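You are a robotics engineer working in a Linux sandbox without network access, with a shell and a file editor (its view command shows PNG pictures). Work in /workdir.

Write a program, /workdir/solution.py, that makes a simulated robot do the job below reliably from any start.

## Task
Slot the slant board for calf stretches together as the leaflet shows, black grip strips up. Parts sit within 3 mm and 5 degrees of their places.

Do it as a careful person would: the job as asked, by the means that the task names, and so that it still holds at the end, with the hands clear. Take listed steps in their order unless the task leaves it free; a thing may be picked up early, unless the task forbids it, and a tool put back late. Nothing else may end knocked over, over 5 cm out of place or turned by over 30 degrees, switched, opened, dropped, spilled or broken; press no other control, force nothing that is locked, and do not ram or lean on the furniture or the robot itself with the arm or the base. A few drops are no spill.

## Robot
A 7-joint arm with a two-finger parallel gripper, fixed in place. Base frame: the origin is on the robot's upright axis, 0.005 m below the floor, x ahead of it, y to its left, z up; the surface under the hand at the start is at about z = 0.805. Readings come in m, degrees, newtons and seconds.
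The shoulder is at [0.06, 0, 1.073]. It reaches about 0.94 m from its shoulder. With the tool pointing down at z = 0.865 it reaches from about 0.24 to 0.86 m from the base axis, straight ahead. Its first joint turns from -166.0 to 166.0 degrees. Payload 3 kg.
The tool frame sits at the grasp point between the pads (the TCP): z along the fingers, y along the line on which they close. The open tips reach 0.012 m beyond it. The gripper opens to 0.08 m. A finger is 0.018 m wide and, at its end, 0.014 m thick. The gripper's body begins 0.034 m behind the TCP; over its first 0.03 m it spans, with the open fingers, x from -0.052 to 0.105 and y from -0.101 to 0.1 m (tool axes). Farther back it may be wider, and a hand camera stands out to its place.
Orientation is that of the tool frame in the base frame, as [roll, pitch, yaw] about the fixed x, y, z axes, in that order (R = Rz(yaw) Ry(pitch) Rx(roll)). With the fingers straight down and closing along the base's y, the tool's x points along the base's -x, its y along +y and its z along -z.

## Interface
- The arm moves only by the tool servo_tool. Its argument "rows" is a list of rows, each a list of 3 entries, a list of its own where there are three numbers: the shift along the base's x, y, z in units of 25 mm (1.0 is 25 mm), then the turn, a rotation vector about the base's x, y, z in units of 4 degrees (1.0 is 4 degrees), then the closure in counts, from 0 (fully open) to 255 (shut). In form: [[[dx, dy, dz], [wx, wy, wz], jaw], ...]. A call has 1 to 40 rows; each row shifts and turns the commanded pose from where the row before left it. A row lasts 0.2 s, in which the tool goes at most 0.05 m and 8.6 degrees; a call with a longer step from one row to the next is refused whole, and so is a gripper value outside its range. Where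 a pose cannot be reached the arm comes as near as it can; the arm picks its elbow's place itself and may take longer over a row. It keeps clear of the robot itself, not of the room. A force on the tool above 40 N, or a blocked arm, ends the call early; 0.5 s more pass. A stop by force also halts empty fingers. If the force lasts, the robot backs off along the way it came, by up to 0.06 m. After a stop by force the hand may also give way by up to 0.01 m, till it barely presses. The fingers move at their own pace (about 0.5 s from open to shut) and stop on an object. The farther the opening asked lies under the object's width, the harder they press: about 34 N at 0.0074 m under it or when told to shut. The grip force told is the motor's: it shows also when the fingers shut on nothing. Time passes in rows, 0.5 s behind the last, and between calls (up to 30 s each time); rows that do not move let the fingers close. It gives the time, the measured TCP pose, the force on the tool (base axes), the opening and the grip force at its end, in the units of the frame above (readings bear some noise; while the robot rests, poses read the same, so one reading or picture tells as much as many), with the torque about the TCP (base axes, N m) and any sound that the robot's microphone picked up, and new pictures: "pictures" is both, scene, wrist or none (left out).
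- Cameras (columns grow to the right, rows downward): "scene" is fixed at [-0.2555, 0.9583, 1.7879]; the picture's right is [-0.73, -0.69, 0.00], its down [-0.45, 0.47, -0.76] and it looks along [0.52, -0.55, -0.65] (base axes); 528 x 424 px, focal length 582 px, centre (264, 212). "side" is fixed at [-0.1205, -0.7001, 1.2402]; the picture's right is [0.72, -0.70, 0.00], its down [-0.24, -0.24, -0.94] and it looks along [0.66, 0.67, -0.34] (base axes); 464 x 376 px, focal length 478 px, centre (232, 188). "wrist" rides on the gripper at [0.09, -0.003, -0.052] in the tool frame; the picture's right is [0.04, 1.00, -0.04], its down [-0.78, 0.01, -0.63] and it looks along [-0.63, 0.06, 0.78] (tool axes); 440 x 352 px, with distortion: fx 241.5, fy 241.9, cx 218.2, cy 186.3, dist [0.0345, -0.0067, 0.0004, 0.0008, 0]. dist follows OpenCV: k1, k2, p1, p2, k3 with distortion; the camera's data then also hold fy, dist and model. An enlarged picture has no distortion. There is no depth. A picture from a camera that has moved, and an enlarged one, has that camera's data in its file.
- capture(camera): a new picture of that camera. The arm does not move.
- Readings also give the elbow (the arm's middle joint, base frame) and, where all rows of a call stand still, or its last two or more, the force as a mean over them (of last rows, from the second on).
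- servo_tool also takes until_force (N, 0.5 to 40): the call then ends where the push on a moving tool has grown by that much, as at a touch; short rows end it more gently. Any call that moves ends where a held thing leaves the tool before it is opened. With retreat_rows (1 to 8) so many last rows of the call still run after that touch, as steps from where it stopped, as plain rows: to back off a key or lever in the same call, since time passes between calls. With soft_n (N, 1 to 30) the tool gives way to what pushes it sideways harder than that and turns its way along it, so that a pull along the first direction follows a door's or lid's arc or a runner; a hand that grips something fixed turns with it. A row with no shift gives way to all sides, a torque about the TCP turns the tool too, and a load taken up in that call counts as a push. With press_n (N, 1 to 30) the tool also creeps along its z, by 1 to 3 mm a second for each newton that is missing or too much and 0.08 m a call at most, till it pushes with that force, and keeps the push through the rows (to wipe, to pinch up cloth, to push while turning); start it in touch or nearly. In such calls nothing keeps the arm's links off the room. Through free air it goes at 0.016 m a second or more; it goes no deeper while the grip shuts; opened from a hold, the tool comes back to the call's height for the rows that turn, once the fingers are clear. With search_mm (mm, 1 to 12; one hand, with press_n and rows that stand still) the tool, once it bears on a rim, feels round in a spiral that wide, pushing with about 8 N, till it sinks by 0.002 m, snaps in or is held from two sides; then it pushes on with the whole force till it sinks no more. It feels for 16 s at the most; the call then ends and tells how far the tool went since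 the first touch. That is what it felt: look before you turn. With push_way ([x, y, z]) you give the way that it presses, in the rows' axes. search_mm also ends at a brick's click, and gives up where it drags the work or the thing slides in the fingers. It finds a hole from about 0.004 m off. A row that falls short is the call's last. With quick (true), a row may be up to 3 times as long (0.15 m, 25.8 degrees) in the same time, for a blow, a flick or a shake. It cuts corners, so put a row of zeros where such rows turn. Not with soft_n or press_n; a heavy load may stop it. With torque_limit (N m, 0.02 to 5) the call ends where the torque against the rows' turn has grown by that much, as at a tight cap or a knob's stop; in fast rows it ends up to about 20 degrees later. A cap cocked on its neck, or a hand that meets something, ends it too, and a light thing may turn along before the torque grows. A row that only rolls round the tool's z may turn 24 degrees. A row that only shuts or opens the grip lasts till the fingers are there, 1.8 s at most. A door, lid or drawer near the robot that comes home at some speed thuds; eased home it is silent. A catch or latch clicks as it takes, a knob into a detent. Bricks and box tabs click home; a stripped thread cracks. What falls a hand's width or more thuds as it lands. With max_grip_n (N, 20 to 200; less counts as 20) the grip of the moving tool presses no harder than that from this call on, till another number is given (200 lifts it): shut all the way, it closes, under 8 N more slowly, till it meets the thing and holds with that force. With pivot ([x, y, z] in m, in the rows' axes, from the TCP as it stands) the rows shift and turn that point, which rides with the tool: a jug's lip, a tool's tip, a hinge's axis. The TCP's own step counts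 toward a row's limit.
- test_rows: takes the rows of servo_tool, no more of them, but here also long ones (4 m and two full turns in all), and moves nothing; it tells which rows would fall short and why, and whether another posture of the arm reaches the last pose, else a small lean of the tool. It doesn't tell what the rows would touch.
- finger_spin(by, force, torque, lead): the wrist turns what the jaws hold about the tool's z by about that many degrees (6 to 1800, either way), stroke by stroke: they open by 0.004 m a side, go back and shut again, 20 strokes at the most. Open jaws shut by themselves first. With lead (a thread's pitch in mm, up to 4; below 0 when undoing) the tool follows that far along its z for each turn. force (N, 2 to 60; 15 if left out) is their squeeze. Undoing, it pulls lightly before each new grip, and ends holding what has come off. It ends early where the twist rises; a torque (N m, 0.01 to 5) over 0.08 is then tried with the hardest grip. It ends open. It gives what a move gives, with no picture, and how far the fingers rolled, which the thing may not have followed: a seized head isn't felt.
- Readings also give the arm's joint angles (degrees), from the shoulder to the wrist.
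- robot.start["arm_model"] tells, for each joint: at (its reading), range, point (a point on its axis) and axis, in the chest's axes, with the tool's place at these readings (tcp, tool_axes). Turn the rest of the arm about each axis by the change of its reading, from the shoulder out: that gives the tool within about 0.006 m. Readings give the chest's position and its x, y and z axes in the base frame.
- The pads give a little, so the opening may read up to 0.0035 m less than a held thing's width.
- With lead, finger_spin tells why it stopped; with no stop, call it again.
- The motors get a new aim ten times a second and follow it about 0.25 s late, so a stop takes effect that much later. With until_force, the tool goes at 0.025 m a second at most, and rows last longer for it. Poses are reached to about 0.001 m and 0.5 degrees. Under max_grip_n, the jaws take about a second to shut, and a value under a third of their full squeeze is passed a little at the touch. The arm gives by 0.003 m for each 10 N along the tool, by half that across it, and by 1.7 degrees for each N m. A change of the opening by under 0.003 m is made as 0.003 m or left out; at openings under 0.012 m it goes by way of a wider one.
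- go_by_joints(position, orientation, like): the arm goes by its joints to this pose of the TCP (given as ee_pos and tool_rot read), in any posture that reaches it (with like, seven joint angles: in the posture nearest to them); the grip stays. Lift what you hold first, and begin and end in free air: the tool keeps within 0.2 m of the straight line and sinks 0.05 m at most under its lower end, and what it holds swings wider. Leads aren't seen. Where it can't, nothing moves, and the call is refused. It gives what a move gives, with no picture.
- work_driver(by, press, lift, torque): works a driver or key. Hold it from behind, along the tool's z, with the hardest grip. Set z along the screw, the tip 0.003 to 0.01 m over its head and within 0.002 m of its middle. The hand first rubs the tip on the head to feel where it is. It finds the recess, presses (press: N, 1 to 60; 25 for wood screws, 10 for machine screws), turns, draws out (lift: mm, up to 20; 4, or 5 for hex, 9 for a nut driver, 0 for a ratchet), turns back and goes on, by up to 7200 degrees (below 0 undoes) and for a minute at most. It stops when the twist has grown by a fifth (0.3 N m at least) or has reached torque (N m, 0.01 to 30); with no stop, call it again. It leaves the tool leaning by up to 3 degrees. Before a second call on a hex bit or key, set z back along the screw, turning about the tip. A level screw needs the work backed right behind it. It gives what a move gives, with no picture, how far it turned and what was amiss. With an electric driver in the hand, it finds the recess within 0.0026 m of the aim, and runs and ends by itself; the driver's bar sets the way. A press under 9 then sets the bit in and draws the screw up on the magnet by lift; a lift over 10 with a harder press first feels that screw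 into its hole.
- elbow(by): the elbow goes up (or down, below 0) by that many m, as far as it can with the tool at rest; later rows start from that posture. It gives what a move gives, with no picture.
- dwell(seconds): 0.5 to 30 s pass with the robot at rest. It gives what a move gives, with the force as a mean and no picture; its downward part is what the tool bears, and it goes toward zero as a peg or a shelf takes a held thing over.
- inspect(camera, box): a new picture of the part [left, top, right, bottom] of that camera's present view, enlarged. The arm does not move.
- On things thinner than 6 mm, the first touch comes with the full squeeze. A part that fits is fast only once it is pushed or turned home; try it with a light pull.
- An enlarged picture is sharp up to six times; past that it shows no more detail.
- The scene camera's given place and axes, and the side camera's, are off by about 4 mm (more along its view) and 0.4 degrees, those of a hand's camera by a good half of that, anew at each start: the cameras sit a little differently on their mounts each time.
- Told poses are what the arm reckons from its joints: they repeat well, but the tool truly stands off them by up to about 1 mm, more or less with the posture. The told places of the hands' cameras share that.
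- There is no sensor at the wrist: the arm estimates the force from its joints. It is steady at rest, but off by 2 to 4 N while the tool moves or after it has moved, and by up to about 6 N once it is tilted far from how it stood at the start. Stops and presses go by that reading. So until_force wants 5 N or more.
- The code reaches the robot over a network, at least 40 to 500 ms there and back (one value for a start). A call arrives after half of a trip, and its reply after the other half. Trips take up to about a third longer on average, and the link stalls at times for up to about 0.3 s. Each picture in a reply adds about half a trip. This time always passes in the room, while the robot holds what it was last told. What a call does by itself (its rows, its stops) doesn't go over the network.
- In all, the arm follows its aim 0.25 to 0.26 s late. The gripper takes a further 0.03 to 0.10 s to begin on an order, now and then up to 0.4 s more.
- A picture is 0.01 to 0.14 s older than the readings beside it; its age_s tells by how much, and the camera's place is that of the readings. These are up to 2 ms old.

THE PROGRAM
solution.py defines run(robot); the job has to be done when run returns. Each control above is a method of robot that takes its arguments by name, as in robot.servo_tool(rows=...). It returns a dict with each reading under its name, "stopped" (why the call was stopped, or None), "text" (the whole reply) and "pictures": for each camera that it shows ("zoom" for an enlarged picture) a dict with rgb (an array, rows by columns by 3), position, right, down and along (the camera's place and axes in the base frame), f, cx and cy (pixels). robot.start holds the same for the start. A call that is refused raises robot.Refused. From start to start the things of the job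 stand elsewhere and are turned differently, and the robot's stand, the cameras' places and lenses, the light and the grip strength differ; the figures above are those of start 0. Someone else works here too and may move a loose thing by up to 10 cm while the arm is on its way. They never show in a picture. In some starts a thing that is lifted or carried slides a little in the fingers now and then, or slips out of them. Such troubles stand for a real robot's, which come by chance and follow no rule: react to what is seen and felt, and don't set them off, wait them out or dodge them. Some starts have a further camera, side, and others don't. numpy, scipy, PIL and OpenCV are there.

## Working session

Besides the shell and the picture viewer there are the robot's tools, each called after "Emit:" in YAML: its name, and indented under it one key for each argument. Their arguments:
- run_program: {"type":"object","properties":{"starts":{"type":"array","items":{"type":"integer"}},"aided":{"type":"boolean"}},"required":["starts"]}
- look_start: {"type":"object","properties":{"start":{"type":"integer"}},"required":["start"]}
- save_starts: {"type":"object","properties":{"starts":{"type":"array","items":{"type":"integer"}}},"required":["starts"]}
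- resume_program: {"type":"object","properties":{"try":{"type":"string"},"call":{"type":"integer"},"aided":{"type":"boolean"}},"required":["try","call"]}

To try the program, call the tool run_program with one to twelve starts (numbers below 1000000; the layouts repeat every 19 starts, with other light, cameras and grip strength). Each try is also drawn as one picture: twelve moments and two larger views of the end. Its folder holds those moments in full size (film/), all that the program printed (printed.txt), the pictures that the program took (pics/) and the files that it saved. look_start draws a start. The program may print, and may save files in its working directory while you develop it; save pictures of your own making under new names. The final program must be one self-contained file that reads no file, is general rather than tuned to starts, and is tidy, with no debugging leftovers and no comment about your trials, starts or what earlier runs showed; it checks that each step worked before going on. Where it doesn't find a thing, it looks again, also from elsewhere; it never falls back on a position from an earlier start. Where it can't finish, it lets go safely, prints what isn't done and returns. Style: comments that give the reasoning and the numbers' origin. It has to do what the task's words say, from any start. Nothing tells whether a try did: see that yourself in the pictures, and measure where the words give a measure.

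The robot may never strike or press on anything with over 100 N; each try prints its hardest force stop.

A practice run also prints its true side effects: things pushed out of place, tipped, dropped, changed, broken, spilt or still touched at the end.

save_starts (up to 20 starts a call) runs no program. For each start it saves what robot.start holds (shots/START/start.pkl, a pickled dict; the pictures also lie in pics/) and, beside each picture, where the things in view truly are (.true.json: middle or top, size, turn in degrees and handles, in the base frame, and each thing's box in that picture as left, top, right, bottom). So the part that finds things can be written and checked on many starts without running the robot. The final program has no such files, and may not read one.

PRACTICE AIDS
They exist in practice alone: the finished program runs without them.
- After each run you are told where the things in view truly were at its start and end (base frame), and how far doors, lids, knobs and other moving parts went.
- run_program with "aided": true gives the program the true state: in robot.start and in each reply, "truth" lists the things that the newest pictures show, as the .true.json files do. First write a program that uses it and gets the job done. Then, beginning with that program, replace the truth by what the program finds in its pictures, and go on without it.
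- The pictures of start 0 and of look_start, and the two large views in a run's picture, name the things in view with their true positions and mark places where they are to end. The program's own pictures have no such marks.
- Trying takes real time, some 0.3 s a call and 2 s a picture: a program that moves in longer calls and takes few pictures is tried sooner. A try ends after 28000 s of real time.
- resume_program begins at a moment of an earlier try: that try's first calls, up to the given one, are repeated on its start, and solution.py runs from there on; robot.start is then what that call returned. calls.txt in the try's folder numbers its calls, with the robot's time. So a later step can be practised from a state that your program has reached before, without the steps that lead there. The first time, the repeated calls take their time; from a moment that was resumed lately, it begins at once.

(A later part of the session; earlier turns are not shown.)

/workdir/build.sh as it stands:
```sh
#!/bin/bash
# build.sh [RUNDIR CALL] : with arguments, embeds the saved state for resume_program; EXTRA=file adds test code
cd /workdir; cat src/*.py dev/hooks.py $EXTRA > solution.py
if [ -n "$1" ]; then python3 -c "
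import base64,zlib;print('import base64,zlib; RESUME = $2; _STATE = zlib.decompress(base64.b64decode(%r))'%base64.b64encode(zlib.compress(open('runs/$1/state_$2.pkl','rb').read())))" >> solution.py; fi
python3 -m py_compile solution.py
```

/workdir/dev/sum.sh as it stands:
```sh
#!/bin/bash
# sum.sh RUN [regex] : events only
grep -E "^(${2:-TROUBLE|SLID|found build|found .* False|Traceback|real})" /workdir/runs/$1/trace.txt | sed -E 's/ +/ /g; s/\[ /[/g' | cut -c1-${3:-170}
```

```bash
cd /workdir && ./build.sh && dev/sum.sh 020_start39 'TROUBLE|SLID|=====|hold|build|settled|blocked|grip' 130 | head -70; cat src/45_plan.py src/55_planner.py
```

```text
===== tall rib 0 33 cpu 6
grip tall rib [0. 0. 13. 0. 0. 0.] roll 0 w 12.8 28.8 283.04 [-26.12 520.84 910.99 27.12 -0.31 0.21 0. ] None
===== tall rib 0 held 166 cpu 195
hold 0.58 [0.58] [0.51 1.16 -0.39 -0.03 0.61 0.03] [168]
hold 0.53 [0.13, 0.86, 0.28] [-0.7 0.4 0.59 -0.09 0.71 0.07] [169, 170, 171]
SLID 0.62 [-3.48 0.08 -0.01 -0.1 -0.24 -0.2 ]
build 0.63 [0.51 -4.64 -0.77 0. -0. 0.12] [173, 175]
hold 0.72 [0.28, 0.73, 0.76] [1.13 0.64 0.16 -0.01 0.3 0.08] [178, 179, 180]
settled [-0.12 -0.28 15.68 -0.12 -0.43 15.43] aim 14.3 stop 0.0 0.0
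TROUBLE the tall rib does not go in
===== tall rib 0 held 202 cpu 207
hold 0.48 [0.48] [-0.08 0.49 0.57 -0.01 -0.16 0.02] [204]
hold 0.3 [0.5, 0.2, 0.26] [1.65 0.47 1.41 -0.01 -0.05 0.04] [205, 206, 207]
SLID 0.63 [3.02 -0.17 -1.6 -0.09 6.11 -0.06]
SLID 0.65 [3. -0.15 -1.52 -0.2 6.16 -0.11]
build 0.65 [1.05 -1.33 -0.38 0. -0. -0.6 ] [209, 211]
hold 0.67 [0.41, 0.83, 0.56] [-2.09 0.41 0.36 0.07 -0.15 0. ] [214, 215, 216]
settled [0.48 0.93 14.74 0.48 0.86 14.51] aim 14.3 stop 0.0 0.0
TROUBLE the tall rib does not go in
===== tall rib 0 held 240 cpu 230
hold 0.45 [0.45] [-0.81 0.04 0.84 -0. -0.62 0. ] [242]
hold 0.29 [0.48, 0.22, 0.27] [1.59 -0.08 1.05 -0. 0.21 0.02] [243, 244, 245]
SLID 0.66 [2.46 0.15 -1.54 -0.14 6.4 0.13]
SLID 0.66 [2.43 0.19 -1.57 -0.02 6.42 -0.02]
SLID 0.67 [2.38 0.28 -1.45 -0.1 6.55 -0.18]
SLID 0.69 [-1.41 0.63 -0.51 -0.06 6.83 -0.17]
build 0.59 [1.5 -2.2 -0.27 0. -0. -0.9 ] [247, 249]
hold 0.82 [0.23, 0.91, 0.74] [2.04 0.9 -0.07 0.08 0.09 -0.03] [252, 253, 254]
settled [0.45 -0.25 14.21 0.44 -0.14 14.43] aim 14.3 stop 0.0 0.0
TROUBLE the tall rib does not go in
===== tall rib 0 held 276 cpu 242
hold 0.22 [0.22] [0.54 0. 0.04 0. 0.2 0.01] [278]
hold 0.18 [0.08, 0.0, 0.2] [-1.47 0.1 -0.57 -0.02 -0.31 -0.02] [279, 280, 281]
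SLID 0.85 [-7.54 0.57 -4.3 0.14 6.49 0. ]
===== tall rib 0 286 cpu 244
grip tall rib [0. 0. 13. 0. 0. 180.] roll 0 w 12.8 28.8 100.63 [-55.11 705.47 899.03 -64.39 -0.08 0.01 0. ] None
===== tall rib 0 held 296 cpu 244
hold 0.64 [0.64] [-0.51 -0.99 -0.23 0.03 -0.41 0.03] [298]
hold 0.58 [0.21, 0.9, 0.26] [0.17 -0.21 0.77 0.08 -0.52 0.08] [299, 300, 301]
build 0.66 [0.97 -2.11 0.55 0. -0. -0.68] [303, 305]
hold 0.79 [0.46, 0.92, 0.7] [1.46 -0.35 0.21 -0.01 0.14 0.09] [308, 309, 310]
settled [0.61 0.77 14.25 0.61 0.32 14.29] aim 14.3 stop 0.0 0.0
===== tall rib 0 320 cpu 256
build 0.63 [0.38 0.34 -0.08 0. -0. -0.11] [322, 324]
===== low rib 1 324 cpu 257
grip low rib [0. 0. 13. 0. 0. 180.] roll 0 w 12.8 28.8 313.93 [-18.92 493.54 868.81 17.33 -0.04 -0.13 0. ] None
===== low rib 1 held 333 cpu 257
hold 0.56 [0.56] [0.21 -1.08 0.17 0.02 -0.07 0.04] [335]
hold 0.66 [0.32, 0.89, 0.41] [0.62 -0.78 0.35 0.05 -0.11 0.08] [336, 337, 338]
build 0.68 [-1.44 1.94 0.32 0. 0. -0.12] [340, 342]
hold 0.75 [0.41, 0.88, 0.67] [1.36 -0.05 -0.03 -0.01 -0.01 0.05] [345, 346, 347]
settled [0.09 0.32 14.44 0.09 0.36 14.44] aim 14.3 stop 0.0 0.0
===== low rib 1 353 cpu 267
build 0.58 [1. 0.12 0.27 0. 0. 0.01] [355, 357]
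===== wedge 2 357 cpu 268
grip wedge [-0. -0. 13. 0. 0. 0.] roll 0 w 12.8 28.8 91.19 [3.59 718.55 900.63 -94.22 19.11 -1.8 0. ] None
===== wedge 2 held 455 cpu 394
hold 0.51 [0.51] [-0.13 0.89 0.46 -0.05 -0.26 0.05] [457]
hold 0.63 [0.44, 0.37, 0.77] [-4.26 -0.54 0.76 -0.04 -0.66 -0.03] [458, 459, 460]
SLID 0.72 [-6.09 0.96 -3.85 -0.04 0.52 -0.18]
SLID 0.74 [-6.25 1. -4. -0.07 0.49 -0.23]
build 0.62 [-2.49 0.16 0.92 0. 0. 0.34] [462, 464]
hold 0.77 [0.26, 0.76, 0.9] [2.15 0.48 -0.16 -0.05 0.03 -0.01] [467, 468, 469]
settled [0.51 -0.36 92.18 0.47 -0.45 92.49] aim 92.15 stop 0.0 0.0
TROUBLE the wedge does not go in
===== wedge 2 held 494 cpu 396
hold 0.62 [0.62] [0.02 1.4 0. -0.06 0.02 0.04] [496]
hold 0.36 [0.31, 0.57, 0.23] [-0.38 -0.23 -0.12 0.02 -0.2 0.07] [497, 498, 499]
SLID 0.75 [-0.24 0.41 -1.88 -0.02 8.19 -0.12]
SLID 0.75 [-0.15 0.39 -1.86 -0.04 8.26 -0.08]


# --------------------------------------------------------------------------------------
# Where the parts go, and the ways to hold them.
# --------------------------------------------------------------------------------------

def leaflet(scale, near_side):
    """Steps 2 to 6 of the leaflet: each part's name and pose in the plate's frame.

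    The tall rib goes first, because beside the low one it is in the hand's way. The slats
    go from the heel bar upwards, so the uphill finger always has room."""
    steps = [(name, shift(x) @ turn(90 * Z)) for name, (x, *_) in RIBS.items()]
    steps += [("wedge", shift(y=side * GAUGE)) for side in (near_side, -near_side)]
    for name, along in zip(["heel bar"] + ["slat"] * 5, PEGS):
        steps.append((name, on_slope(along) @ shift(z=BARS[name][2]) @ turn(90 * Z)))
    return [(name, pose(frame[:3, :3], frame[:3, 3] * scale)) for name, frame in steps]


def twins(name, frame):
    """The poses in which a part looks and fits the same."""
    return [frame] if name == "wedge" else [frame, frame @ turn(180 * Z)]


def mates(name, scale):
    """The two points at which a part meets those that carry it."""
    if name in RIBS:
        return scale * box([-RIBS[name][1], RIBS[name][1]], [0], [-TAB])
    if name in BARS:
        return scale * box([-GAUGE, GAUGE], [0], [-BARS[name][2]])
    return scale * np.array([(x, 0, z) for x, z in WEDGE_NOTCHES])


def stances(name):
    """The axes that can point up while the part rests on a level surface."""
    return [Z, -X, Y, -Y] + [X] * (name != "wedge") + [-Z] * (name in ("slat", *RIBS))


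def turns_left(name, up):
    """How many quarter turns it takes to set a part upright, given its axis that points up.

    The hand is too wide to roll a part over near the desk; it can only tip it about the
    line on which the jaws close. So the way leads over standing on end. The tall rib is
    wider than the jaws open, so lying flat it is first taken by its tab."""
    axis = abs(up).argmax()
    return (1, 3 if name == "tall rib" else 2, 0 if up[2] > 0 else 2)[axis]


def entry_tilt(below, scale, depth):
    """How a slat, gripped `depth` below its top, gets onto its pegs: the angle by which it
    leans uphill, and the height of its underside above the slope when it is let go.

    The gap to the part below is narrower than a finger (9 mm at the heel bar, 14 mm at a
    slat). Leaning lifts the downhill fingertip over that part while the pegs are already in
    the holes. This is the least lean that gets them half in, or else as deep as they go."""
    _, half, height = np.multiply(BARS["slat"], scale)
    _, their_half, their_height = np.multiply(BARS[below], scale)
    wall = scale * (PEGS[1] - PEGS[0] if below == "heel bar" else PEGS[2] - PEGS[1]) - their_half
    angles = np.radians(np.arange(38))
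    over = their_height + 0.5 - (height - depth) / np.cos(angles) - wall * np.tan(angles)
    heights = np.maximum(half * np.sin(angles), over).clip(scale * PEG_LENGTH / 2)
    return np.degrees(angles[heights.argmin()]), heights.min()


class Grip:
    """The tool's pose in a part's frame, and the part's width there. The hand may come in
    rolled by a few degrees; the part lines up with the pads as they close."""

    def __init__(self, frame, width, cost=0.0, roll=0.0):
        self.frame, self.width, self.cost, self.roll = frame, width, cost, roll
        self.rolled = frame @ turn(roll * X)


class Entry:
    """How a part that is held with the grip comes down on its seat."""

    def __init__(self, part, seat, grip, below):
        self.seat, self.grip, self.up = seat, grip, seat[:3, 2]
        self.mates = mates(part.name, part.scale)
        self.middle = carry(seat, self.mates).mean(0)
        # The heights at which something has to find its slot or hole. A wedge meets the tall
        # rib with its notch, then that rib's notch and the low rib, then the low rib's notch.
        self.gates = part.scale * np.array([85, 43, 23] if part.name == "wedge" else [PEG_LENGTH])
        self.tilt = self.stop = 0.0
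        if part.name == "slat":
            self.tilt, self.stop = entry_tilt(below, part.scale, -carry(grip.frame, FINGERTIP)[:, 2].min())

    def tool(self, height):
        return (shift(*(self.middle + height * self.up)) @ turn(self.tilt * unit(np.cross(self.up, Z)))
                @ shift(*-self.middle) @ self.seat @ self.grip.frame)

    def height(self, tool):
        return (carry(tool @ inv(self.grip.frame), self.mates).mean(0) - self.middle) @ self.up


def sunk(depth, pitch):
    """A pitched tool whose fingertips' foremost corner lies at z = depth."""
    return shift(z=depth - carry(turn(pitch * Y), FINGERTIP)[:, 2].max()) @ turn(pitch * Y)


def top_of(name, scale):
    """A frame on a part's top, over its centre of mass, with z leading into the part."""
    top = on_slope(160) if name == "wedge" else shift(z=RIBS[name][2] if name in RIBS else 0)
    return pose(top[:3, :3], top[:3, 3] * scale) @ turn(180 * X)


@functools.lru_cache
def fitting_grips(name, scale):
    """The grips with which a part can be put in its place: from above, near its centre of
    mass. Boards are taken with the whole pad; bars so that the fingers clear what is below."""
    top, depth = top_of(name, scale), {"slat": 9, "heel bar": 18}.get(name, 25)
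    width = 2 * scale * (BARS[name][1] if name in BARS else BOARD)
    pitches = (0, 10, -10) if name in BARS else (0, 10, -10, 20, -20)
    # The far wedge may stand so far off that the hand only gets there leaning.
    rolls = range(-10, 11, 2) if name == "wedge" else (0, 3, -3)
    grips = []
    for flip, slide, pitch in itertools.product((0, 180), range(-24, 25, 12), pitches):
        frame = top @ shift(slide) @ sunk(depth, pitch) @ turn(flip * Z)
        cost = abs(slide) / 12 + abs(pitch) / 10 + (name == "wedge") * flip / 60
        if hand_clears(frame, width + 4, [Part(name, np.eye(4), scale)]):
            grips += [Grip(frame, width, cost + abs(roll) / 2, roll) for roll in rolls]
    return grips


def grips_along(part, face, pitch):
    """The grips that come in through a face of the part (a frame: the jaws close along its y
    and enter along its z) and have 40 square mm of each pad on the part. The cost grows with
    the twist that the part's weight can put on the pads."""
    solids, corners = part.solids(), part.corners()
    inside = box(*map(np.arange, corners.min(0) + 2, corners.max(0), [4] * 3))
    inside = inside[depth_in(inside, solids) > 0]
    weight = 4 ** 3 * len(inside) * 7e-6    # newtons, for wood of 700 kg a cubic metre
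    pad = box(range(-8, 9, 2), [0], range(-5, 12, 2))
    low, high = np.sort(carry(inv(face), corners), axis=0)[[0, -1]]
    for x in np.arange(low[0] - 7, high[0] + 7, 1 if high[0] - low[0] < 110 else 4):
        probes = box([x], np.linspace(low[1], high[1], 9), [0]).clip(low + 1, high - 1) * (1, 1, 0)
        surface = passage(carry(face, probes), face[:3, 2], solids)[0].min()
        for depth in {min(depth, high[2] - low[2] - 1.2) for depth in (14, 22)}:
            frame = face @ shift(x, 0, surface) @ sunk(depth, pitch)
            near, far = passage(carry(frame, pad), face[:3, 1], solids)
            touch, width = pad[(near < near.min() + 5) & (far > far.max() - 5)], far.max() - near.min()
            if 0 < width < FULLY_OPEN - 2.5 and len(touch) >= 10:
                lever = norm((carry(inv(frame), inside.mean(0)) - touch.mean(0))[::2])
                radius = norm(touch - touch.mean(0), axis=1).mean()
                yield Grip(frame @ shift(y=near.min() + width / 2), width,
                           weight * lever / radius / 5 + 80 / len(touch))


@functools.lru_cache
def all_grips(name, scale):
    """For each way of turning the hand: the grips that keep it off the part, best first, and
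    thinned out to one in 8 mm."""
    part, groups = Part(name, np.eye(4), scale), []
    for (across, entry), sign, pitch in itertools.product(
            itertools.permutations((X, Y, Z), 2), (-1, 1), (0, 15, -15, 33, -33, 45, -45)):
        face = pose(np.c_[np.cross(across, sign * entry), across, sign * entry])
        grips = sorted(grips_along(part, face, pitch), key=lambda grip: grip.cost)
        for flip in (0, 180):
            groups.append([])
            for grip in grips:
                frame = grip.frame @ turn(flip * Z)
                if (all(norm(frame - other.frame) >= 8 for other in groups[-1])
                        and hand_clears(frame, min(grip.width + 3.2, FULLY_OPEN), [part])):
                    groups[-1].append(Grip(frame, grip.width, grip.cost))
    return list(filter(None, groups))


def hand_clears(tool, opening, parts):
    """Whether the hand is 1 mm clear of the parts."""
    points = carry(tool, hand_points(round(opening * 2) / 2))
    for part in parts:
        corners = part.corners()
        near = points[((points > corners.min(0) - 6) & (points < corners.max(0) + 6)).all(1)]
        if len(near) and depth_in(near, part.solids(pegs=True)).max() > -1:
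            return False
    return True


# --------------------------------------------------------------------------------------
# Choosing grips, and spots on the desk to set parts down.
# --------------------------------------------------------------------------------------

HAND_SKETCH = thinned(hand_points(FULLY_OPEN)[hand_points(FULLY_OPEN)[:, 2] < -37], 120)
APPROACH = 45.0     # the hand comes in and leaves this far along the fingers
# A part to pick up, and how. Without a spot, it goes straight to its place in the board.
Move = collections.namedtuple("Move", "part grip opening spot")


class Planner:
    def __init__(self, arm, scene):
        self.arm, self.scene = arm, scene
        self.failed = []    # tool poses at which a grip has failed
        self.used_spots = []

    def hand_fits(self, tool, opening, parts):
        """Whether the hand is clear of the parts and the desk. Where the desk isn't bare there
        may be the parts' stands, which are up to 30 mm high."""
        desk, own = self.scene.desk, hand_points(round(opening))
        points = carry(tool, own)
        floor = np.where(own[:, 2] > -37, -1.5, np.where(desk.below(points, desk.clutter), 32, 8))
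        return (points[:, 2] - self.scene.table > floor).all() and hand_clears(tool, opening, parts)

    def tilt_fits(self, tool, table):
        """Low over the desk, a tilt of over 60 degrees brings the wrist's joints too near it."""
        return tilt_of(tool) < np.interp(tool[2, 3] - table, (60, 130), (60, 92))

    def opening_for(self, part, grip, obstacles):
        """The widest opening with which the hand can come in for the grip, or None."""
        tool = part.pose @ grip.rolled
        others = [other for other in obstacles if other is not part and not other.held]
        openings = [min(grip.width + 2 * room, FULLY_OPEN) for room in (8, 5, 3, 1.6)]
        if self.tilt_fits(tool, self.scene.table) and self.hand_fits(tool, openings[-1], others) and self.arm.reaches(tool):
            for opening in openings:
                if all(self.hand_fits(tool @ shift(z=-back), opening, others) for back in (0, 15, 30, APPROACH)):
                    return opening
        return None

    def cost(self, part, grip):
        """A grip is dearer where one like it has failed, with the camera turned outwards, and
        with the hand tilted far, above all if that puts it low over things."""
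        tool = part.pose @ grip.rolled
        failures = sum(np.less(apart(tool, other), (15, 12)).all() for other in self.failed)
        cost = grip.cost + 3 * failures + abs(self.arm.polar(tool)[3] - 20) / 100
        if tilt_of(tool) > 30 and lean(part.pose) > 20:
            cost += max(tilt_of(tool) - 45, 0) / 10 + 10 * self.scene.desk.risk(carry(tool, HAND_SKETCH))
        return cost

    def entry(self, grip):
        """How the part that is due gets to its seat with this grip, or None."""
        arm, scene = self.arm, self.scene
        due, build = scene.to_come()[0], [scene.plate] + scene.built
        entries = [Entry(due, seat, grip, build[-1].name)
                   for seat in twins(due.name, scene.seat(due.name, due.place))]
        for entry in sorted(entries, key=lambda entry: abs(arm.polar(entry.tool(0))[3] - 20)):
            # 3 mm short of the end, where a fingertip is meant to be all but touching.
            tool = entry.tool(entry.stop + 3)
            if arm.reaches(tool) and self.hand_fits(tool, grip.width, build):
                return entry
        return None

    def fitting_move(self, part, obstacles):
        """The best way to take the part so that it can go straight to its place, or None."""
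        found, least = None, np.inf
        due = part.name == self.scene.to_come()[0].name
        grips = [grip for grip in fitting_grips(part.name, part.scale)
                 if self.tilt_fits(part.pose @ grip.frame, self.scene.table)]
        for cost, k in sorted((self.cost(part, grip), k) for k, grip in enumerate(grips)):
            opening = cost < least and self.opening_for(part, grips[k], obstacles)
            if opening and (not due or self.entry(grips[k])):
                cost += 5 / (opening - grips[k].width)
                if cost < least:
                    found, least = Move(part, grips[k], opening, None), cost
        return found

    def moves(self, part, obstacles, most_turns):
        """Grips, openings and stances for setting the part down with at most so many quarter
        turns left: the best one for each way of the hand, in order of merit."""
        options = []
        for grips, up in itertools.product(all_grips(part.name, part.scale), stances(part.name)):
            left = turns_left(part.name, up)
            tilts = np.degrees(np.arccos(np.clip(-grips[0].frame[:3, 2] @ np.c_[part.pose[2, :3], up], -1, 1)))
            if left <= most_turns and tilts.max() < 92:
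                options.append((self.cost(part, grips[0]) + 10 * left + tilts @ tilts / 2000, grips, up))
        for _, grips, up in sorted(options, key=lambda option: option[0]):
            placed = resting(part, up, 0).pose
            for grip in sorted(grips, key=lambda grip: self.cost(part, grip)) if self.failed else grips:
                own = hand_points(round(grip.width))
                if (self.tilt_fits(placed @ grip.frame, 0)
                        and (carry(placed @ grip.frame, own)[:, 2] > np.where(own[:, 2] > -37, 0, 8)).all()):
                    opening = self.arm.spare_reach(part.pose @ grip.frame) > 0 and self.opening_for(part, grip, obstacles)
                    if opening:
                        yield grip, opening, up
                        break

    def spot_for(self, part, grip, up):
        """The part as it will stand on the bare desk, or None. The hand has to get there,
        and get at it again when its turn comes."""
        arm, scene, desk = self.arm, self.scene, self.scene.bare_desk()
        model, left = resting(part, up, 0), turns_left(part.name, up)
        hand = carry(model.pose @ grip.frame, HAND_SKETCH)
        options = []
        for heading in range(0, 360, 15):
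            outline, low = (desk.spots[:, None] + carry(turn(heading * Z), points)
                            for points in (model.outline(), hand))
            # What stands may topple, so it wants more room than a bar that lies.
            room = desk.below(outline, desk.room).min(1).clip(max=20 + model.corners()[:, 2].max() / 6)
            worth = (room - 600 * desk.risk(low) - norm(desk.spots - part.middle(), axis=1) / 50
                     - (norm(desk.spots - arm.shoulder, axis=1) - 650).clip(0) / 6)
            # A spot that has been used may be why the part has to be moved again.
            worth -= 30 * sum(norm((desk.spots - spot)[:, :2], axis=1) < 50 for spot in self.used_spots)
            options += [(worth[k], heading, desk.spots[k]) for k in np.flatnonzero(room > 6)]
        obstacles = [other for other in scene.others(part) if not other.held]
        obstacles += itertools.takewhile(lambda other: other.name != part.name, scene.to_come())
        tried = set()
        for _, heading, spot in sorted(options, key=lambda option: -option[0]):
            placed = part.at(shift(*spot) @ turn(heading * Z) @ model.pose)
            placed.set_aside, region = True, (heading, *spot // 80)
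            if region not in tried and arm.reaches(placed.pose @ grip.frame):
                tried.add(region)
                if (all(depth_in(placed.outline(), other.solids()).max() < -12 for other in obstacles)
                        and self.opening_for(placed, grip, obstacles)
                        and (next(self.moves(placed, obstacles, left - 1), None) if left
                             else self.fitting_move(placed, obstacles))):
                    return placed
            if len(tried) > 120:
                break
        return None

    def detour(self, part):
        """A move that sets the part down nearer to upright, or at least with room round it."""
        scene = self.scene
        left = turns_left(part.name, part.pose[2, :3])
        for most_turns in (left - part.set_aside, left + 1):
            for grip, opening, up in itertools.islice(self.moves(part, scene.others(), most_turns), 8):
                spot = self.spot_for(part, grip, up)
                if spot:
                    return Move(part, grip, opening, spot)
        return None

    def choices(self):
        """Moves (or None) in the order in which they should be made."""
        scene = self.scene
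        due = scene.to_come()[0]
        free = [part for part in scene.loose if not any(lies_over(other, part) for other in scene.loose)]
        free.sort(key=lambda part: norm(part.middle() - scene.plate.middle()))
        wanted = [part for part in free if part.name == due.name]
        # First what lies on the build, then what the next part would shut off from the hand.
        fixed = [scene.plate, due] + scene.built
        for part in itertools.chain((part for part in free if lies_over(part, scene.plate)),
                                    (part for part in free if not self.fitting_move(part, fixed))):
            if part in wanted:
                yield self.fitting_move(part, scene.others())
            yield self.detour(part)
        yield from (self.fitting_move(part, scene.others()) for part in wanted)
        yield from map(self.detour, wanted)
        # Last, clear away the neighbours of a wanted part.
        for part in scene.loose:
            near = [other for other in free if 0 < norm(other.middle() - part.middle()) < 180]
            near.sort(key=lambda other: norm(other.middle() - part.middle()))
            yield from map(self.detour, near if part.name == due.name else ())
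```

Emit:
run_program:
  starts: [39,58,61,64,67,70,73,75]

```text
start 39: the program ran to its end; ended at 812 s after 515 calls; force stops 0; side effects: none; picture: runs/022_start39/film.png
truly, at the start (base frame, m): base plate middle [0.547, 0.068, 0.819], turned -98.0 degrees; low cross rib middle [0.528, -0.159, 0.85], turned 87.0 degrees; tall cross rib middle [0.527, -0.228, 0.871], turned 89.0 degrees; wedge side middle [0.702, 0.02, 0.888], turned 88.0 degrees; wedge side middle [0.777, 0.017, 0.888], turned 88.0 degrees; heel bar middle [0.499, -0.297, 0.835], turned 113.0 degrees; tread slat middle [0.499, 0.584, 0.822], turned -48.0 degrees; tread slat middle [0.526, 0.445, 0.825], turned 100.0 degrees; tread slat middle [0.505, 0.372, 0.825], turned 97.0 degrees; tread slat middle [0.511, 0.308, 0.825], turned 90.0 degrees; tread slat middle [0.493, -0.431, 0.823], turned 121.0 degrees; tread board middle [0.521, 0.399, 0.812], turned -90.0 degrees
truly, at the end (base frame, m): base plate middle [0.547, 0.068, 0.819], turned -98.0 degrees; low cross rib middle [0.554, 0.121, 0.848], turned 82.0 degrees; tall cross rib middle [0.534, -0.022, 0.869], turned 82.0 degrees; wedge side middle [0.489, 0.076, 0.901], turned -98.0 degrees; wedge side middle [0.605, 0.059, 0.901], turned -98.0 degrees; heel bar middle [0.566, 0.196, 0.889], turned 82.0 degrees; tread slat middle [0.531, -0.046, 0.967], turned -98.0 degrees; tread slat middle [0.545, 0.054, 0.931], turned 82.0 degrees; tread slat middle [0.552, 0.103, 0.912], turned 82.0 degrees; tread slat middle [0.559, 0.153, 0.894], turned -98.0 degrees; tread slat middle [0.538, 0.004, 0.949], turned 82.0 degrees; tread board middle [0.521, 0.399, 0.812], turned -90.0 degrees; wedge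 board middle [0.739, 0.019, 0.821], turned -92.0 degrees; middle bench drawer middle [0.576, 0.059, 0.677], slid to 0.0432 (shut 0.0, open 0.36); slant board leaflet middle [0.927, 0.064, 0.941], turned -90.0 degrees; yoga block middle [0.81, 0.494, 0.846], turned -2.0 degrees
truly, parts that move: mat spray trigger turns from 0 (shut) to 20 (open) degrees: -0 at the start, -0 to -0 on the way, -0 at the end; add key slides from 0 (shut) to 2 (open) mm: -0 at the start, -0 to -0 on the way, -0 at the end; start key slides from 0 (shut) to 2 (open) mm: -0 at the start, -0 to -0 on the way, -0 at the end; clear key slides from 0 (shut) to 2 (open) mm: -0 at the start, -0 to -0 on the way, -0 at the end; middle bench drawer slides from 0 (shut) to 360 (open) mm: 43.2 at the start, 43.2 to 43.2 on the way, 43.2 at the end; left bench drawer slides from 0 (shut) to 360 (open) mm: 0 at the start, 0 to 0 on the way, 0 at the end
Trouble: the slat is not where it was seen.
Trouble: a bar was off its seat.
Trouble: a bar was off its seat.
The slant board is put together.

start 58: the program ran to its end; ended at 948 s after 518 calls; force stops 0; side effects: none; picture: runs/022_start58/film.png
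truly, at the start (base frame, m): base plate middle [0.547, 0.068, 0.819], turned -98.0 degrees; low cross rib middle [0.528, -0.159, 0.85], turned 87.0 degrees; tall cross rib middle [0.527, -0.228, 0.871], turned 89.0 degrees; wedge side middle [0.702, 0.02, 0.888], turned 88.0 degrees; wedge side middle [0.777, 0.017, 0.888], turned 88.0 degrees; heel bar middle [0.499, -0.297, 0.835], turned 113.0 degrees; tread slat middle [0.499, 0.584, 0.822], turned -48.0 degrees; tread slat middle [0.526, 0.445, 0.825], turned 100.0 degrees; tread slat middle [0.505, 0.372, 0.825], turned 97.0 degrees; tread slat middle [0.511, 0.308, 0.825], turned 90.0 degrees; tread slat middle [0.493, -0.431, 0.823], turned 121.0 degrees; tread board middle [0.521, 0.399, 0.812], turned -90.0 degrees
truly, at the end (base frame, m): base plate middle [0.547, 0.068, 0.819], turned -98.0 degrees; low cross rib middle [0.554, 0.121, 0.848], turned 82.0 degrees; tall cross rib middle [0.534, -0.022, 0.869], turned 82.0 degrees; wedge side middle [0.489, 0.076, 0.901], turned -98.0 degrees; wedge side middle [0.605, 0.06, 0.901], turned -98.0 degrees; heel bar middle [0.566, 0.197, 0.889], turned 82.0 degrees; tread slat middle [0.545, 0.054, 0.931], turned -98.0 degrees; tread slat middle [0.559, 0.154, 0.894], turned 82.0 degrees; tread slat middle [0.531, -0.045, 0.967], turned 82.0 degrees; tread slat middle [0.538, 0.005, 0.949], turned -98.0 degrees; tread slat middle [0.552, 0.104, 0.912], turned 82.0 degrees; tread board middle [0.521, 0.399, 0.812], turned -90.0 degrees; wedge board middle [0.739, 0.018, 0.821], turned -92.0 degrees; middle bench drawer middle [0.576, 0.059, 0.677], slid to 0.0432 (shut 0.0, open 0.36); slant board leaflet middle [0.927, 0.063, 0.941], turned -90.0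 degrees; yoga block middle [0.81, 0.494, 0.846], turned -2.0 degrees
truly, parts that move: mat spray trigger turns from 0 (shut) to 20 (open) degrees: -0 at the start, -0 to -0 on the way, -0 at the end; add key slides from 0 (shut) to 2 (open) mm: -0 at the start, -0 to -0 on the way, -0 at the end; start key slides from 0 (shut) to 2 (open) mm: -0 at the start, -0 to -0 on the way, -0 at the end; clear key slides from 0 (shut) to 2 (open) mm: -0 at the start, -0 to -0 on the way, -0 at the end; middle bench drawer slides from 0 (shut) to 360 (open) mm: 43.2 at the start, 43.2 to 43.2 on the way, 43.2 at the end; right bench drawer slides from 0 (shut) to 360 (open) mm: 0 at the start, 0 to 0 on the way, 0 at the end; left bench drawer slides from 0 (shut) to 360 (open) mm: 0 at the start, 0 to 0 on the way, 0 at the end
Trouble: the slat is not where it was seen.
The slant board is put together.

start 61: the program ran to its end; ended at 765 s after 463 calls; force stops 1, the hardest at 40 N; side effects: none; picture: runs/022_start61/film.png
truly, at the start (base frame, m): base plate middle [0.598, 0.149, 0.819], turned -88.0 degrees; low cross rib middle [0.611, -0.068, 0.848], turned 92.0 degrees; tall cross rib middle [0.613, -0.133, 0.868], turned 92.0 degrees; wedge side middle [0.743, 0.143, 0.884], turned 94.0 degrees; wedge side middle [0.814, 0.148, 0.884], turned 94.0 degrees; heel bar middle [0.577, -0.23, 0.834], turned -44.0 degrees; tread slat middle [0.492, 0.62, 0.823], turned -4.0 degrees; tread slat middle [0.519, 0.497, 0.825], turned 95.0 degrees; tread slat middle [0.537, 0.431, 0.825], turned 94.0 degrees; tread slat middle [0.568, 0.369, 0.825], turned 84.0 degrees; tread slat middle [0.58, -0.342, 0.821], turned -108.0 degrees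; rib board middle [0.615, -0.169, 0.82], turned -88.0 degrees
truly, at the end (base frame, m): base plate middle [0.597, 0.148, 0.819], turned -88.0 degrees; low cross rib middle [0.595, 0.198, 0.846], turned 92.0 degrees; tall cross rib middle [0.6, 0.063, 0.866], turned 92.0 degrees; wedge side middle [0.542, 0.146, 0.896], turned -88.0 degrees; wedge side middle [0.652, 0.15, 0.896], turned -88.0 degrees; heel bar middle [0.593, 0.27, 0.885], turned -88.0 degrees; tread slat middle [0.598, 0.135, 0.924], turned -88.0 degrees; tread slat middle [0.596, 0.182, 0.907], turned 92.0 degrees; tread slat middle [0.594, 0.229, 0.89], turned 92.0 degrees; tread slat middle [0.601, 0.04, 0.959], turned -88.0 degrees; tread slat middle [0.599, 0.087, 0.941], turned -88.0 degrees; tread board middle [0.55, 0.462, 0.813], turned -82.0 degrees; wedge board middle [0.778, 0.145, 0.821], turned -86.0 degrees; middle bench drawer middle [0.678, 0.148, 0.677], slid to 0.0 (shut 0.0, open 0.36); slant board leaflet middle [0.973, 0.206, 0.942], turned -85.0 degrees; yoga block middle [0.821, 0.577, 0.847], turned -15.0 degrees
truly, parts that move: add key slides from 0 (shut) to 2 (open) mm: -0 at the start, -0 to -0 on the way, -0 at the end; middle bench drawer slides from 0 (shut) to 360 (open) mm: 0 at the start, 0 to 0 on the way, 0 at the end; start key slides from 0 (shut) to 2 (open) mm: -0 at the start, -0 to -0 on the way, -0 at the end; clear key slides from 0 (shut) to 2 (open) mm: -0 at the start, -0 to -0 on the way, -0 at the end; mat spray trigger turns from 0 (shut) to 20 (open) degrees: -0 at the start, -0 to -0 on the way, -0 at the end; right bench drawer slides from 0 (shut) to 360 (open) mm: 37.6 at the start, 37.6 to 37.6 on the way, 37.6 at the end; left bench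 drawer slides from 0 (shut) to 360 (open) mm: 0 at the start, 0 to 0 on the way, 0 at the end
The slant board is put together.

start 64: the program ran to its end; ended at 792 s after 505 calls; force stops 0; side effects: none; picture: runs/022_start64/film.png
truly, at the start (base frame, m): base plate middle [0.443, 0.066, 0.801], turned -91.0 degrees; low cross rib middle [0.485, -0.123, 0.826], turned 87.0 degrees; tall cross rib middle [0.48, -0.209, 0.847], turned 83.0 degrees; wedge side middle [0.664, 0.052, 0.862], turned 97.0 degrees; wedge side middle [0.729, 0.059, 0.862], turned 97.0 degrees; heel bar middle [0.457, -0.254, 0.815], turned 75.0 degrees; tread slat middle [0.486, 0.551, 0.804], turned 59.0 degrees; tread slat middle [0.458, 0.437, 0.807], turned 82.0 degrees; tread slat middle [0.468, 0.358, 0.807], turned 93.0 degrees; tread slat middle [0.497, 0.29, 0.807], turned 99.0 degrees; tread slat middle [0.515, -0.478, 0.799], turned 84.0 degrees; tread board middle [0.479, 0.384, 0.796], turned -86.0 degrees
truly, at the end (base frame, m): base plate middle [0.443, 0.067, 0.801], turned -91.0 degrees; low cross rib middle [0.444, 0.113, 0.827], turned 89.0 degrees; tall cross rib middle [0.442, -0.013, 0.845], turned -92.0 degrees; wedge side middle [0.392, 0.068, 0.873], turned -91.0 degrees; wedge side middle [0.495, 0.065, 0.873], turned -92.0 degrees; heel bar middle [0.447, 0.18, 0.862], turned 89.0 degrees; tread slat middle [0.442, 0.01, 0.915], turned -91.0 degrees; tread slat middle [0.443, 0.054, 0.899], turned 88.0 degrees; tread slat middle [0.445, 0.142, 0.867], turned 88.0 degrees; tread slat middle [0.444, 0.098, 0.883], turned -92.0 degrees; tread slat middle [0.441, -0.034, 0.931], turned 89.0 degrees; tread board middle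 [0.479, 0.384, 0.796], turned -86.0 degrees; wedge board middle [0.697, 0.056, 0.803], turned -83.0 degrees; middle bench drawer middle [0.575, 0.061, 0.66], slid to 0.0 (shut 0.0, open 0.36)
truly, parts that move: add key slides from 0 (shut) to 2 (open) mm: -0 at the start, -0 to -0 on the way, -0 at the end; start key slides from 0 (shut) to 2 (open) mm: -0 at the start, -0 to -0 on the way, -0 at the end; clear key slides from 0 (shut) to 2 (open) mm: -0 at the start, -0 to -0 on the way, -0 at the end; mat spray trigger turns from 0 (shut) to 20 (open) degrees: -0 at the start, -0 to -0 on the way, -0 at the end; middle bench drawer slides from 0 (shut) to 360 (open) mm: 0 at the start, 0 to 0 on the way, 0 at the end; left bench drawer slides from 0 (shut) to 360 (open) mm: 51.5 at the start, 51.5 to 51.5 on the way, 51.5 at the end
Trouble: the part has slipped out of the fingers.
Trouble: the part has slipped out of the fingers.
The slant board is put together.

start 67: the program ran to its end; ended at 748 s after 435 calls; force stops 0; side effects: none; picture: runs/022_start67/film.png
truly, at the start (base frame, m): base plate middle [0.457, 0.355, 0.814], turned -41.0 degrees; low cross rib middle [0.603, 0.206, 0.842], turned 131.0 degrees; tall cross rib middle [0.645, 0.159, 0.861], turned 131.0 degrees; wedge side middle [0.547, 0.471, 0.877], turned 131.0 degrees; wedge side middle [0.599, 0.516, 0.877], turned 131.0 degrees; heel bar middle [0.647, 0.075, 0.828], turned 146.0 degrees; tread slat middle [0.065, 0.658, 0.818], turned 52.0 degrees; tread slat middle [0.189, 0.633, 0.82], turned -35.0 degrees; tread slat middle [0.222, 0.559, 0.82], turned 145.0 degrees; tread slat middle [0.278, 0.534, 0.82], turned 137.0 degrees; tread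 slat middle [0.823, 0.066, 0.818], turned -123.0 degrees; rib board middle [0.667, 0.133, 0.815], turned -49.0 degrees; wedge board middle [0.573, 0.494, 0.816], turned -49.0 degrees; add key middle [0.804, 0.226, 0.863], slid to -0.0 (shut 0.0, open 0.002); start key middle [0.831, 0.197, 0.863], slid to -0.0 (shut 0.0, open 0.002)
truly, at the end (base frame, m): base plate middle [0.457, 0.355, 0.814], turned -41.0 degrees; low cross rib middle [0.42, 0.387, 0.84], turned 139.0 degrees; tall cross rib middle [0.52, 0.302, 0.859], turned 140.0 degrees; wedge side middle [0.423, 0.315, 0.889], turned -41.0 degrees; wedge side middle [0.492, 0.396, 0.889], turned -41.0 degrees; heel bar middle [0.368, 0.434, 0.877], turned 139.0 degrees; tread slat middle [0.537, 0.287, 0.949], turned -41.0 degrees; tread slat middle [0.467, 0.347, 0.916], turned -41.0 degrees; tread slat middle [0.433, 0.377, 0.899], turned 139.0 degrees; tread slat middle [0.398, 0.407, 0.882], turned 139.0 degrees; tread slat middle [0.502, 0.317, 0.933], turned -41.0 degrees; tread board middle [0.219, 0.599, 0.808], turned -48.0 degrees; wedge board middle [0.573, 0.494, 0.816], turned -49.0 degrees; middle bench drawer middle [0.502, 0.43, 0.672], slid to 0.0 (shut 0.0, open 0.36); slant board leaflet middle [0.733, 0.624, 0.937], turned -49.0 degrees; yoga block middle [0.35, 0.853, 0.842], turned 85.0 degrees
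truly, parts that move: add key slides from 0 (shut) to 2 (open) mm: -0 at the start, -0 to -0 on the way, -0 at the end; start key slides from 0 (shut) to 2 (open) mm: -0 at the start, -0 to -0 on the way, -0 at the end; mat spray trigger turns from 0 (shut) to 20 (open) degrees: -0 at the start, -0 to -0 on the way, -0 at the end; middle bench drawer slides from 0 (shut) to 360 (open) mm: 0 at the start, 0 to 0 on the way, 0 at the end; clear key slides from 0 (shut) to 2 (open) mm: -0 at the start, -0 to -0 on the way, -0 at the end; left bench drawer slides from 0 (shut) to 360 (open) mm: 0 at the start, 0 to 0 on the way, 0 at the end
Trouble: the slat is not where it was seen.
The slant board is put together.

start 70: the program ran to its end; ended at 992 s after 456 calls; force stops 0; side effects: none; picture: runs/022_start70/film.png
truly, at the start (base frame, m): base plate middle [0.506, 0.336, 0.803], turned -45.0 degrees; low cross rib middle [0.641, 0.154, 0.833], turned 131.0 degrees; tall cross rib middle [0.686, 0.102, 0.854], turned 131.0 degrees; wedge side middle [0.627, 0.472, 0.871], turned 126.0 degrees; wedge side middle [0.686, 0.516, 0.871], turned 126.0 degrees; heel bar middle [0.711, 0.036, 0.818], turned 128.0 degrees; tread slat middle [0.158, 0.73, 0.805], turned -149.0 degrees; tread slat middle [0.29, 0.645, 0.809], turned -37.0 degrees; tread slat middle [0.343, 0.583, 0.809], turned 141.0 degrees; tread slat middle [0.394, 0.517, 0.809], turned 128.0 degrees; tread slat middle [0.799, -0.072, 0.806], turned 177.0 degrees; tread board middle [0.321, 0.597, 0.796], turned -54.0 degrees
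truly, at the end (base frame, m): base plate middle [0.507, 0.338, 0.803], turned -44.0 degrees; low cross rib middle [0.469, 0.375, 0.831], turned 136.0 degrees; tall cross rib middle [0.909, 0.246, 0.864], turned 178.0 degrees; wedge side middle [0.808, 0.215, 0.906], turned -2.0 degrees; wedge side middle [0.819, 0.324, 0.877], turned 0.0 degrees; heel bar middle [0.711, 0.036, 0.818], turned 128.0 degrees; tread slat middle [0.158, 0.73, 0.805], turned -149.0 degrees; tread slat middle [0.29, 0.645, 0.809], turned -37.0 degrees; tread slat middle [0.343, 0.583, 0.809], turned 141.0 degrees; tread slat middle [0.394, 0.517, 0.809], turned 128.0 degrees; tread slat middle [0.799, -0.072, 0.806], turned 177.0 degrees; mat spray trigger middle [1.035, 0.227, 0.972], turned to -0.0 degrees (shut 0.0, open 20.0); add key middle [0.866, 0.155, 0.851], slid to -0.0 (shut 0.0, open 0.002); mat spray middle [1.037, 0.258, 0.904], turned 86.0 degrees; sponge middle [0.956, 0.199, 0.815]; start key middle [0.892, 0.125, 0.851], slid to -0.0 (shut 0.0, open 0.002)
truly, parts that move: middle bench drawer slides from 0 (shut) to 360 (open) mm: 0 at the start, 0 to 0 on the way, 0 at the end; add key slides from 0 (shut) to 2 (open) mm: -0 at the start, -0 to -0 on the way, -0 at the end; start key slides from 0 (shut) to 2 (open) mm: -0 at the start, -0 to -0 on the way, -0 at the end; clear key slides from 0 (shut) to 2 (open) mm: -0 at the start, -0 to -0 on the way, -0 at the end; mat spray trigger turns from 0 (shut) to 20 (open) degrees: -0 at the start, -0 to -0 on the way, -0 at the end; right bench drawer slides from 0 (shut) to 360 (open) mm: 0 at the start, 0 to 0 on the way, 0 at the end; left bench drawer slides from 0 (shut) to 360 (open) mm: 0 at the start, 0 to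 0 on the way, 0 at the end
Trouble: the part has slipped out of the fingers.
Trouble: the part has slipped out of the fingers.
Trouble: the part has slipped out of the fingers.
Trouble: the wedge does not go in.
Trouble: the base plate has moved.
Trouble: the base plate has moved.
Trouble: the desk is not where the wedge was to be set down.
Trouble: the wedge is not where it was seen.
Trouble: the wedge is not where it was seen.
Trouble: the base plate has moved.
Trouble: the base plate has moved.
Trouble: the base plate has moved.
Trouble: the desk is not where the wedge was to be set down.
Not done. Still to be put in: wedge, heel bar, slat, slat, slat, slat, slat

start 73: the program ran to its end; ended at 782 s after 464 calls; force stops 0; side effects: none; picture: runs/022_start73/film.png
truly, at the start (base frame, m): base plate middle [0.469, 0.068, 0.805], turned -89.0 degrees; low cross rib middle [0.461, -0.192, 0.833], turned 97.0 degrees; tall cross rib middle [0.468, -0.256, 0.853], turned 97.0 degrees; wedge side middle [0.639, 0.058, 0.869], turned 97.0 degrees; wedge side middle [0.708, 0.066, 0.869], turned 97.0 degrees; heel bar middle [0.481, -0.294, 0.819], turned 97.0 degrees; tread slat middle [0.346, 0.54, 0.809], turned 18.0 degrees; tread slat middle [0.413, 0.413, 0.811], turned 99.0 degrees; tread slat middle [0.433, 0.351, 0.811], turned 89.0 degrees; tread slat middle [0.422, 0.284, 0.811], turned 89.0 degrees; tread slat middle [0.475, -0.434, 0.809], turned -25.0 degrees; tread board middle [0.426, 0.378, 0.799], turned -88.0 degrees; yoga block middle [0.673, 0.533, 0.909], turned 79.0 degrees
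truly, at the end (base frame, m): base plate middle [0.468, 0.067, 0.805], turned -90.0 degrees; low cross rib middle [0.468, 0.117, 0.831], turned 90.0 degrees; tall cross rib middle [0.469, -0.017, 0.851], turned 90.0 degrees; wedge side middle [0.414, 0.068, 0.881], turned -90.0 degrees; wedge side middle [0.523, 0.067, 0.881], turned -90.0 degrees; heel bar middle [0.468, 0.187, 0.869], turned 90.0 degrees; tread slat middle [0.469, 0.008, 0.925], turned -90.0 degrees; tread slat middle [0.469, 0.054, 0.908], turned 90.0 degrees; tread slat middle [0.468, 0.101, 0.891], turned 90.0 degrees; tread slat middle [0.468, 0.147, 0.874], turned 90.0 degrees; tread slat middle [0.47, -0.039, 0.942], turned 90.0 degrees; tread board middle [0.426, 0.378, 0.799], turned -88.0 degrees; wedge board middle [0.674, 0.062, 0.807], turned -83.0 degrees; middle bench drawer middle [0.549, 0.073, 0.663], slid to 0.0 (shut 0.0, open 0.36); yoga block middle [0.673, 0.533, 0.909], turned 79.0 degrees; slant board leaflet middle [0.857, 0.093, 0.927], turned -87.0 degrees
truly, parts that move: add key slides from 0 (shut) to 2 (open) mm: -0 at the start, -0 to -0 on the way, -0 at the end; start key slides from 0 (shut) to 2 (open) mm: -0 at the start, -0 to -0 on the way, -0 at the end; mat spray trigger turns from 0 (shut) to 20 (open) degrees: -0 at the start, -0 to -0 on the way, -0 at the end; clear key slides from 0 (shut) to 2 (open) mm: -0 at the start, -0 to -0 on the way, -0 at the end; middle bench drawer slides from 0 (shut) to 360 (open) mm: 0 at the start, 0 to 0 on the way, 0 at the end; left bench drawer slides from 0 (shut) to 360 (open) mm: 33.5 at the start, 33.5 to 33.5 on the way, 33.5 at the end
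The slant board is put together.

start 75: the program ran to its end; ended at 1241 s after 686 calls; force stops 0; side effects: none; picture: runs/022_start75/film.png
truly, at the start (base frame, m): base plate middle [0.363, 0.408, 0.813], turned -49.0 degrees; low cross rib middle [0.529, 0.265, 0.842], turned 130.0 degrees; tall cross rib middle [0.57, 0.216, 0.861], turned 130.0 degrees; wedge side middle [0.516, 0.539, 0.877], turned 133.0 degrees; wedge side middle [0.566, 0.586, 0.877], turned 133.0 degrees; heel bar middle [0.576, 0.148, 0.828], turned 128.0 degrees; tread slat middle [0.054, 0.803, 0.816], turned 19.0 degrees; tread slat middle [0.122, 0.676, 0.819], turned 130.0 degrees; tread slat middle [0.187, 0.645, 0.819], turned 124.0 degrees; tread slat middle [0.306, 0.662, 0.819], turned 128.0 degrees; tread slat middle [0.723, 0.072, 0.816], turned -152.0 degrees; tread board middle [0.167, 0.657, 0.807], turned -46.0 degrees
truly, at the end (base frame, m): base plate middle [0.364, 0.408, 0.813], turned -49.0 degrees; low cross rib middle [0.331, 0.445, 0.84], turned 131.0 degrees; tall cross rib middle [0.418, 0.345, 0.859], turned 131.0 degrees; wedge side middle [0.323, 0.372, 0.889], turned -49.0 degrees; wedge side middle [0.405, 0.443, 0.889], turned -49.0 degrees; heel bar middle [0.286, 0.498, 0.877], turned -49.0 degrees; tread slat middle [0.403, 0.363, 0.933], turned -49.0 degrees; tread slat middle [0.372, 0.398, 0.916], turned 131.0 degrees; tread slat middle [0.342, 0.433, 0.899], turned 131.0 degrees; tread slat middle [0.312, 0.468, 0.883], turned 131.0 degrees; tread slat middle [0.512, 0.318, 0.811], turned -51.0 degrees; add key middle [0.736, 0.292, 0.862], slid to -0.0 (shut 0.0, open 0.002); rib board middle [0.592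, 0.19, 0.814], turned -50.0 degrees; start key middle [0.762, 0.262, 0.862], slid to -0.0 (shut 0.0, open 0.002); hold timer middle [0.758, 0.258, 0.832], turned -49.0 degrees; wedge board middle [0.541, 0.562, 0.815], turned -47.0 degrees
truly, parts that move: add key slides from 0 (shut) to 2 (open) mm: -0 at the start, -0 to -0 on the way, -0 at the end; start key slides from 0 (shut) to 2 (open) mm: -0 at the start, -0 to -0 on the way, -0 at the end; clear key slides from 0 (shut) to 2 (open) mm: -0 at the start, -0 to -0 on the way, -0 at the end; middle bench drawer slides from 0 (shut) to 360 (open) mm: 0 at the start, 0 to 0 on the way, 0 at the end; mat spray trigger turns from 0 (shut) to 20 (open) degrees: -0 at the start, -0 to -0 on the way, -0 at the end; left bench drawer slides from 0 (shut) to 360 (open) mm: 0 at the start, 0 to 0 on the way, 0 at the end; right bench drawer slides from 0 (shut) to 360 (open) mm: 61.9 at the start, 61.9 to 61.9 on the way, 61.9 at the end; log book cover turns from 0 (shut) to 178 (open) degrees: -0 at the start, -0 to -0 on the way, -0 at the end
Trouble: the part has slipped out of the fingers.
Trouble: the part has slipped out of the fingers.
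Trouble: the part has slipped out of the fingers.
Trouble: no slat is to be had.
Trouble: the fingers met something at the slat.
Trouble: the fingers met something at the slat.
Trouble: the fingers met something at the slat.
Trouble: no slat is to be had.
Trouble: no slat is to be had.
Trouble: the fingers met something at the slat.
Trouble: the fingers met something at the slat.
Not done. Still to be put in: slat
```

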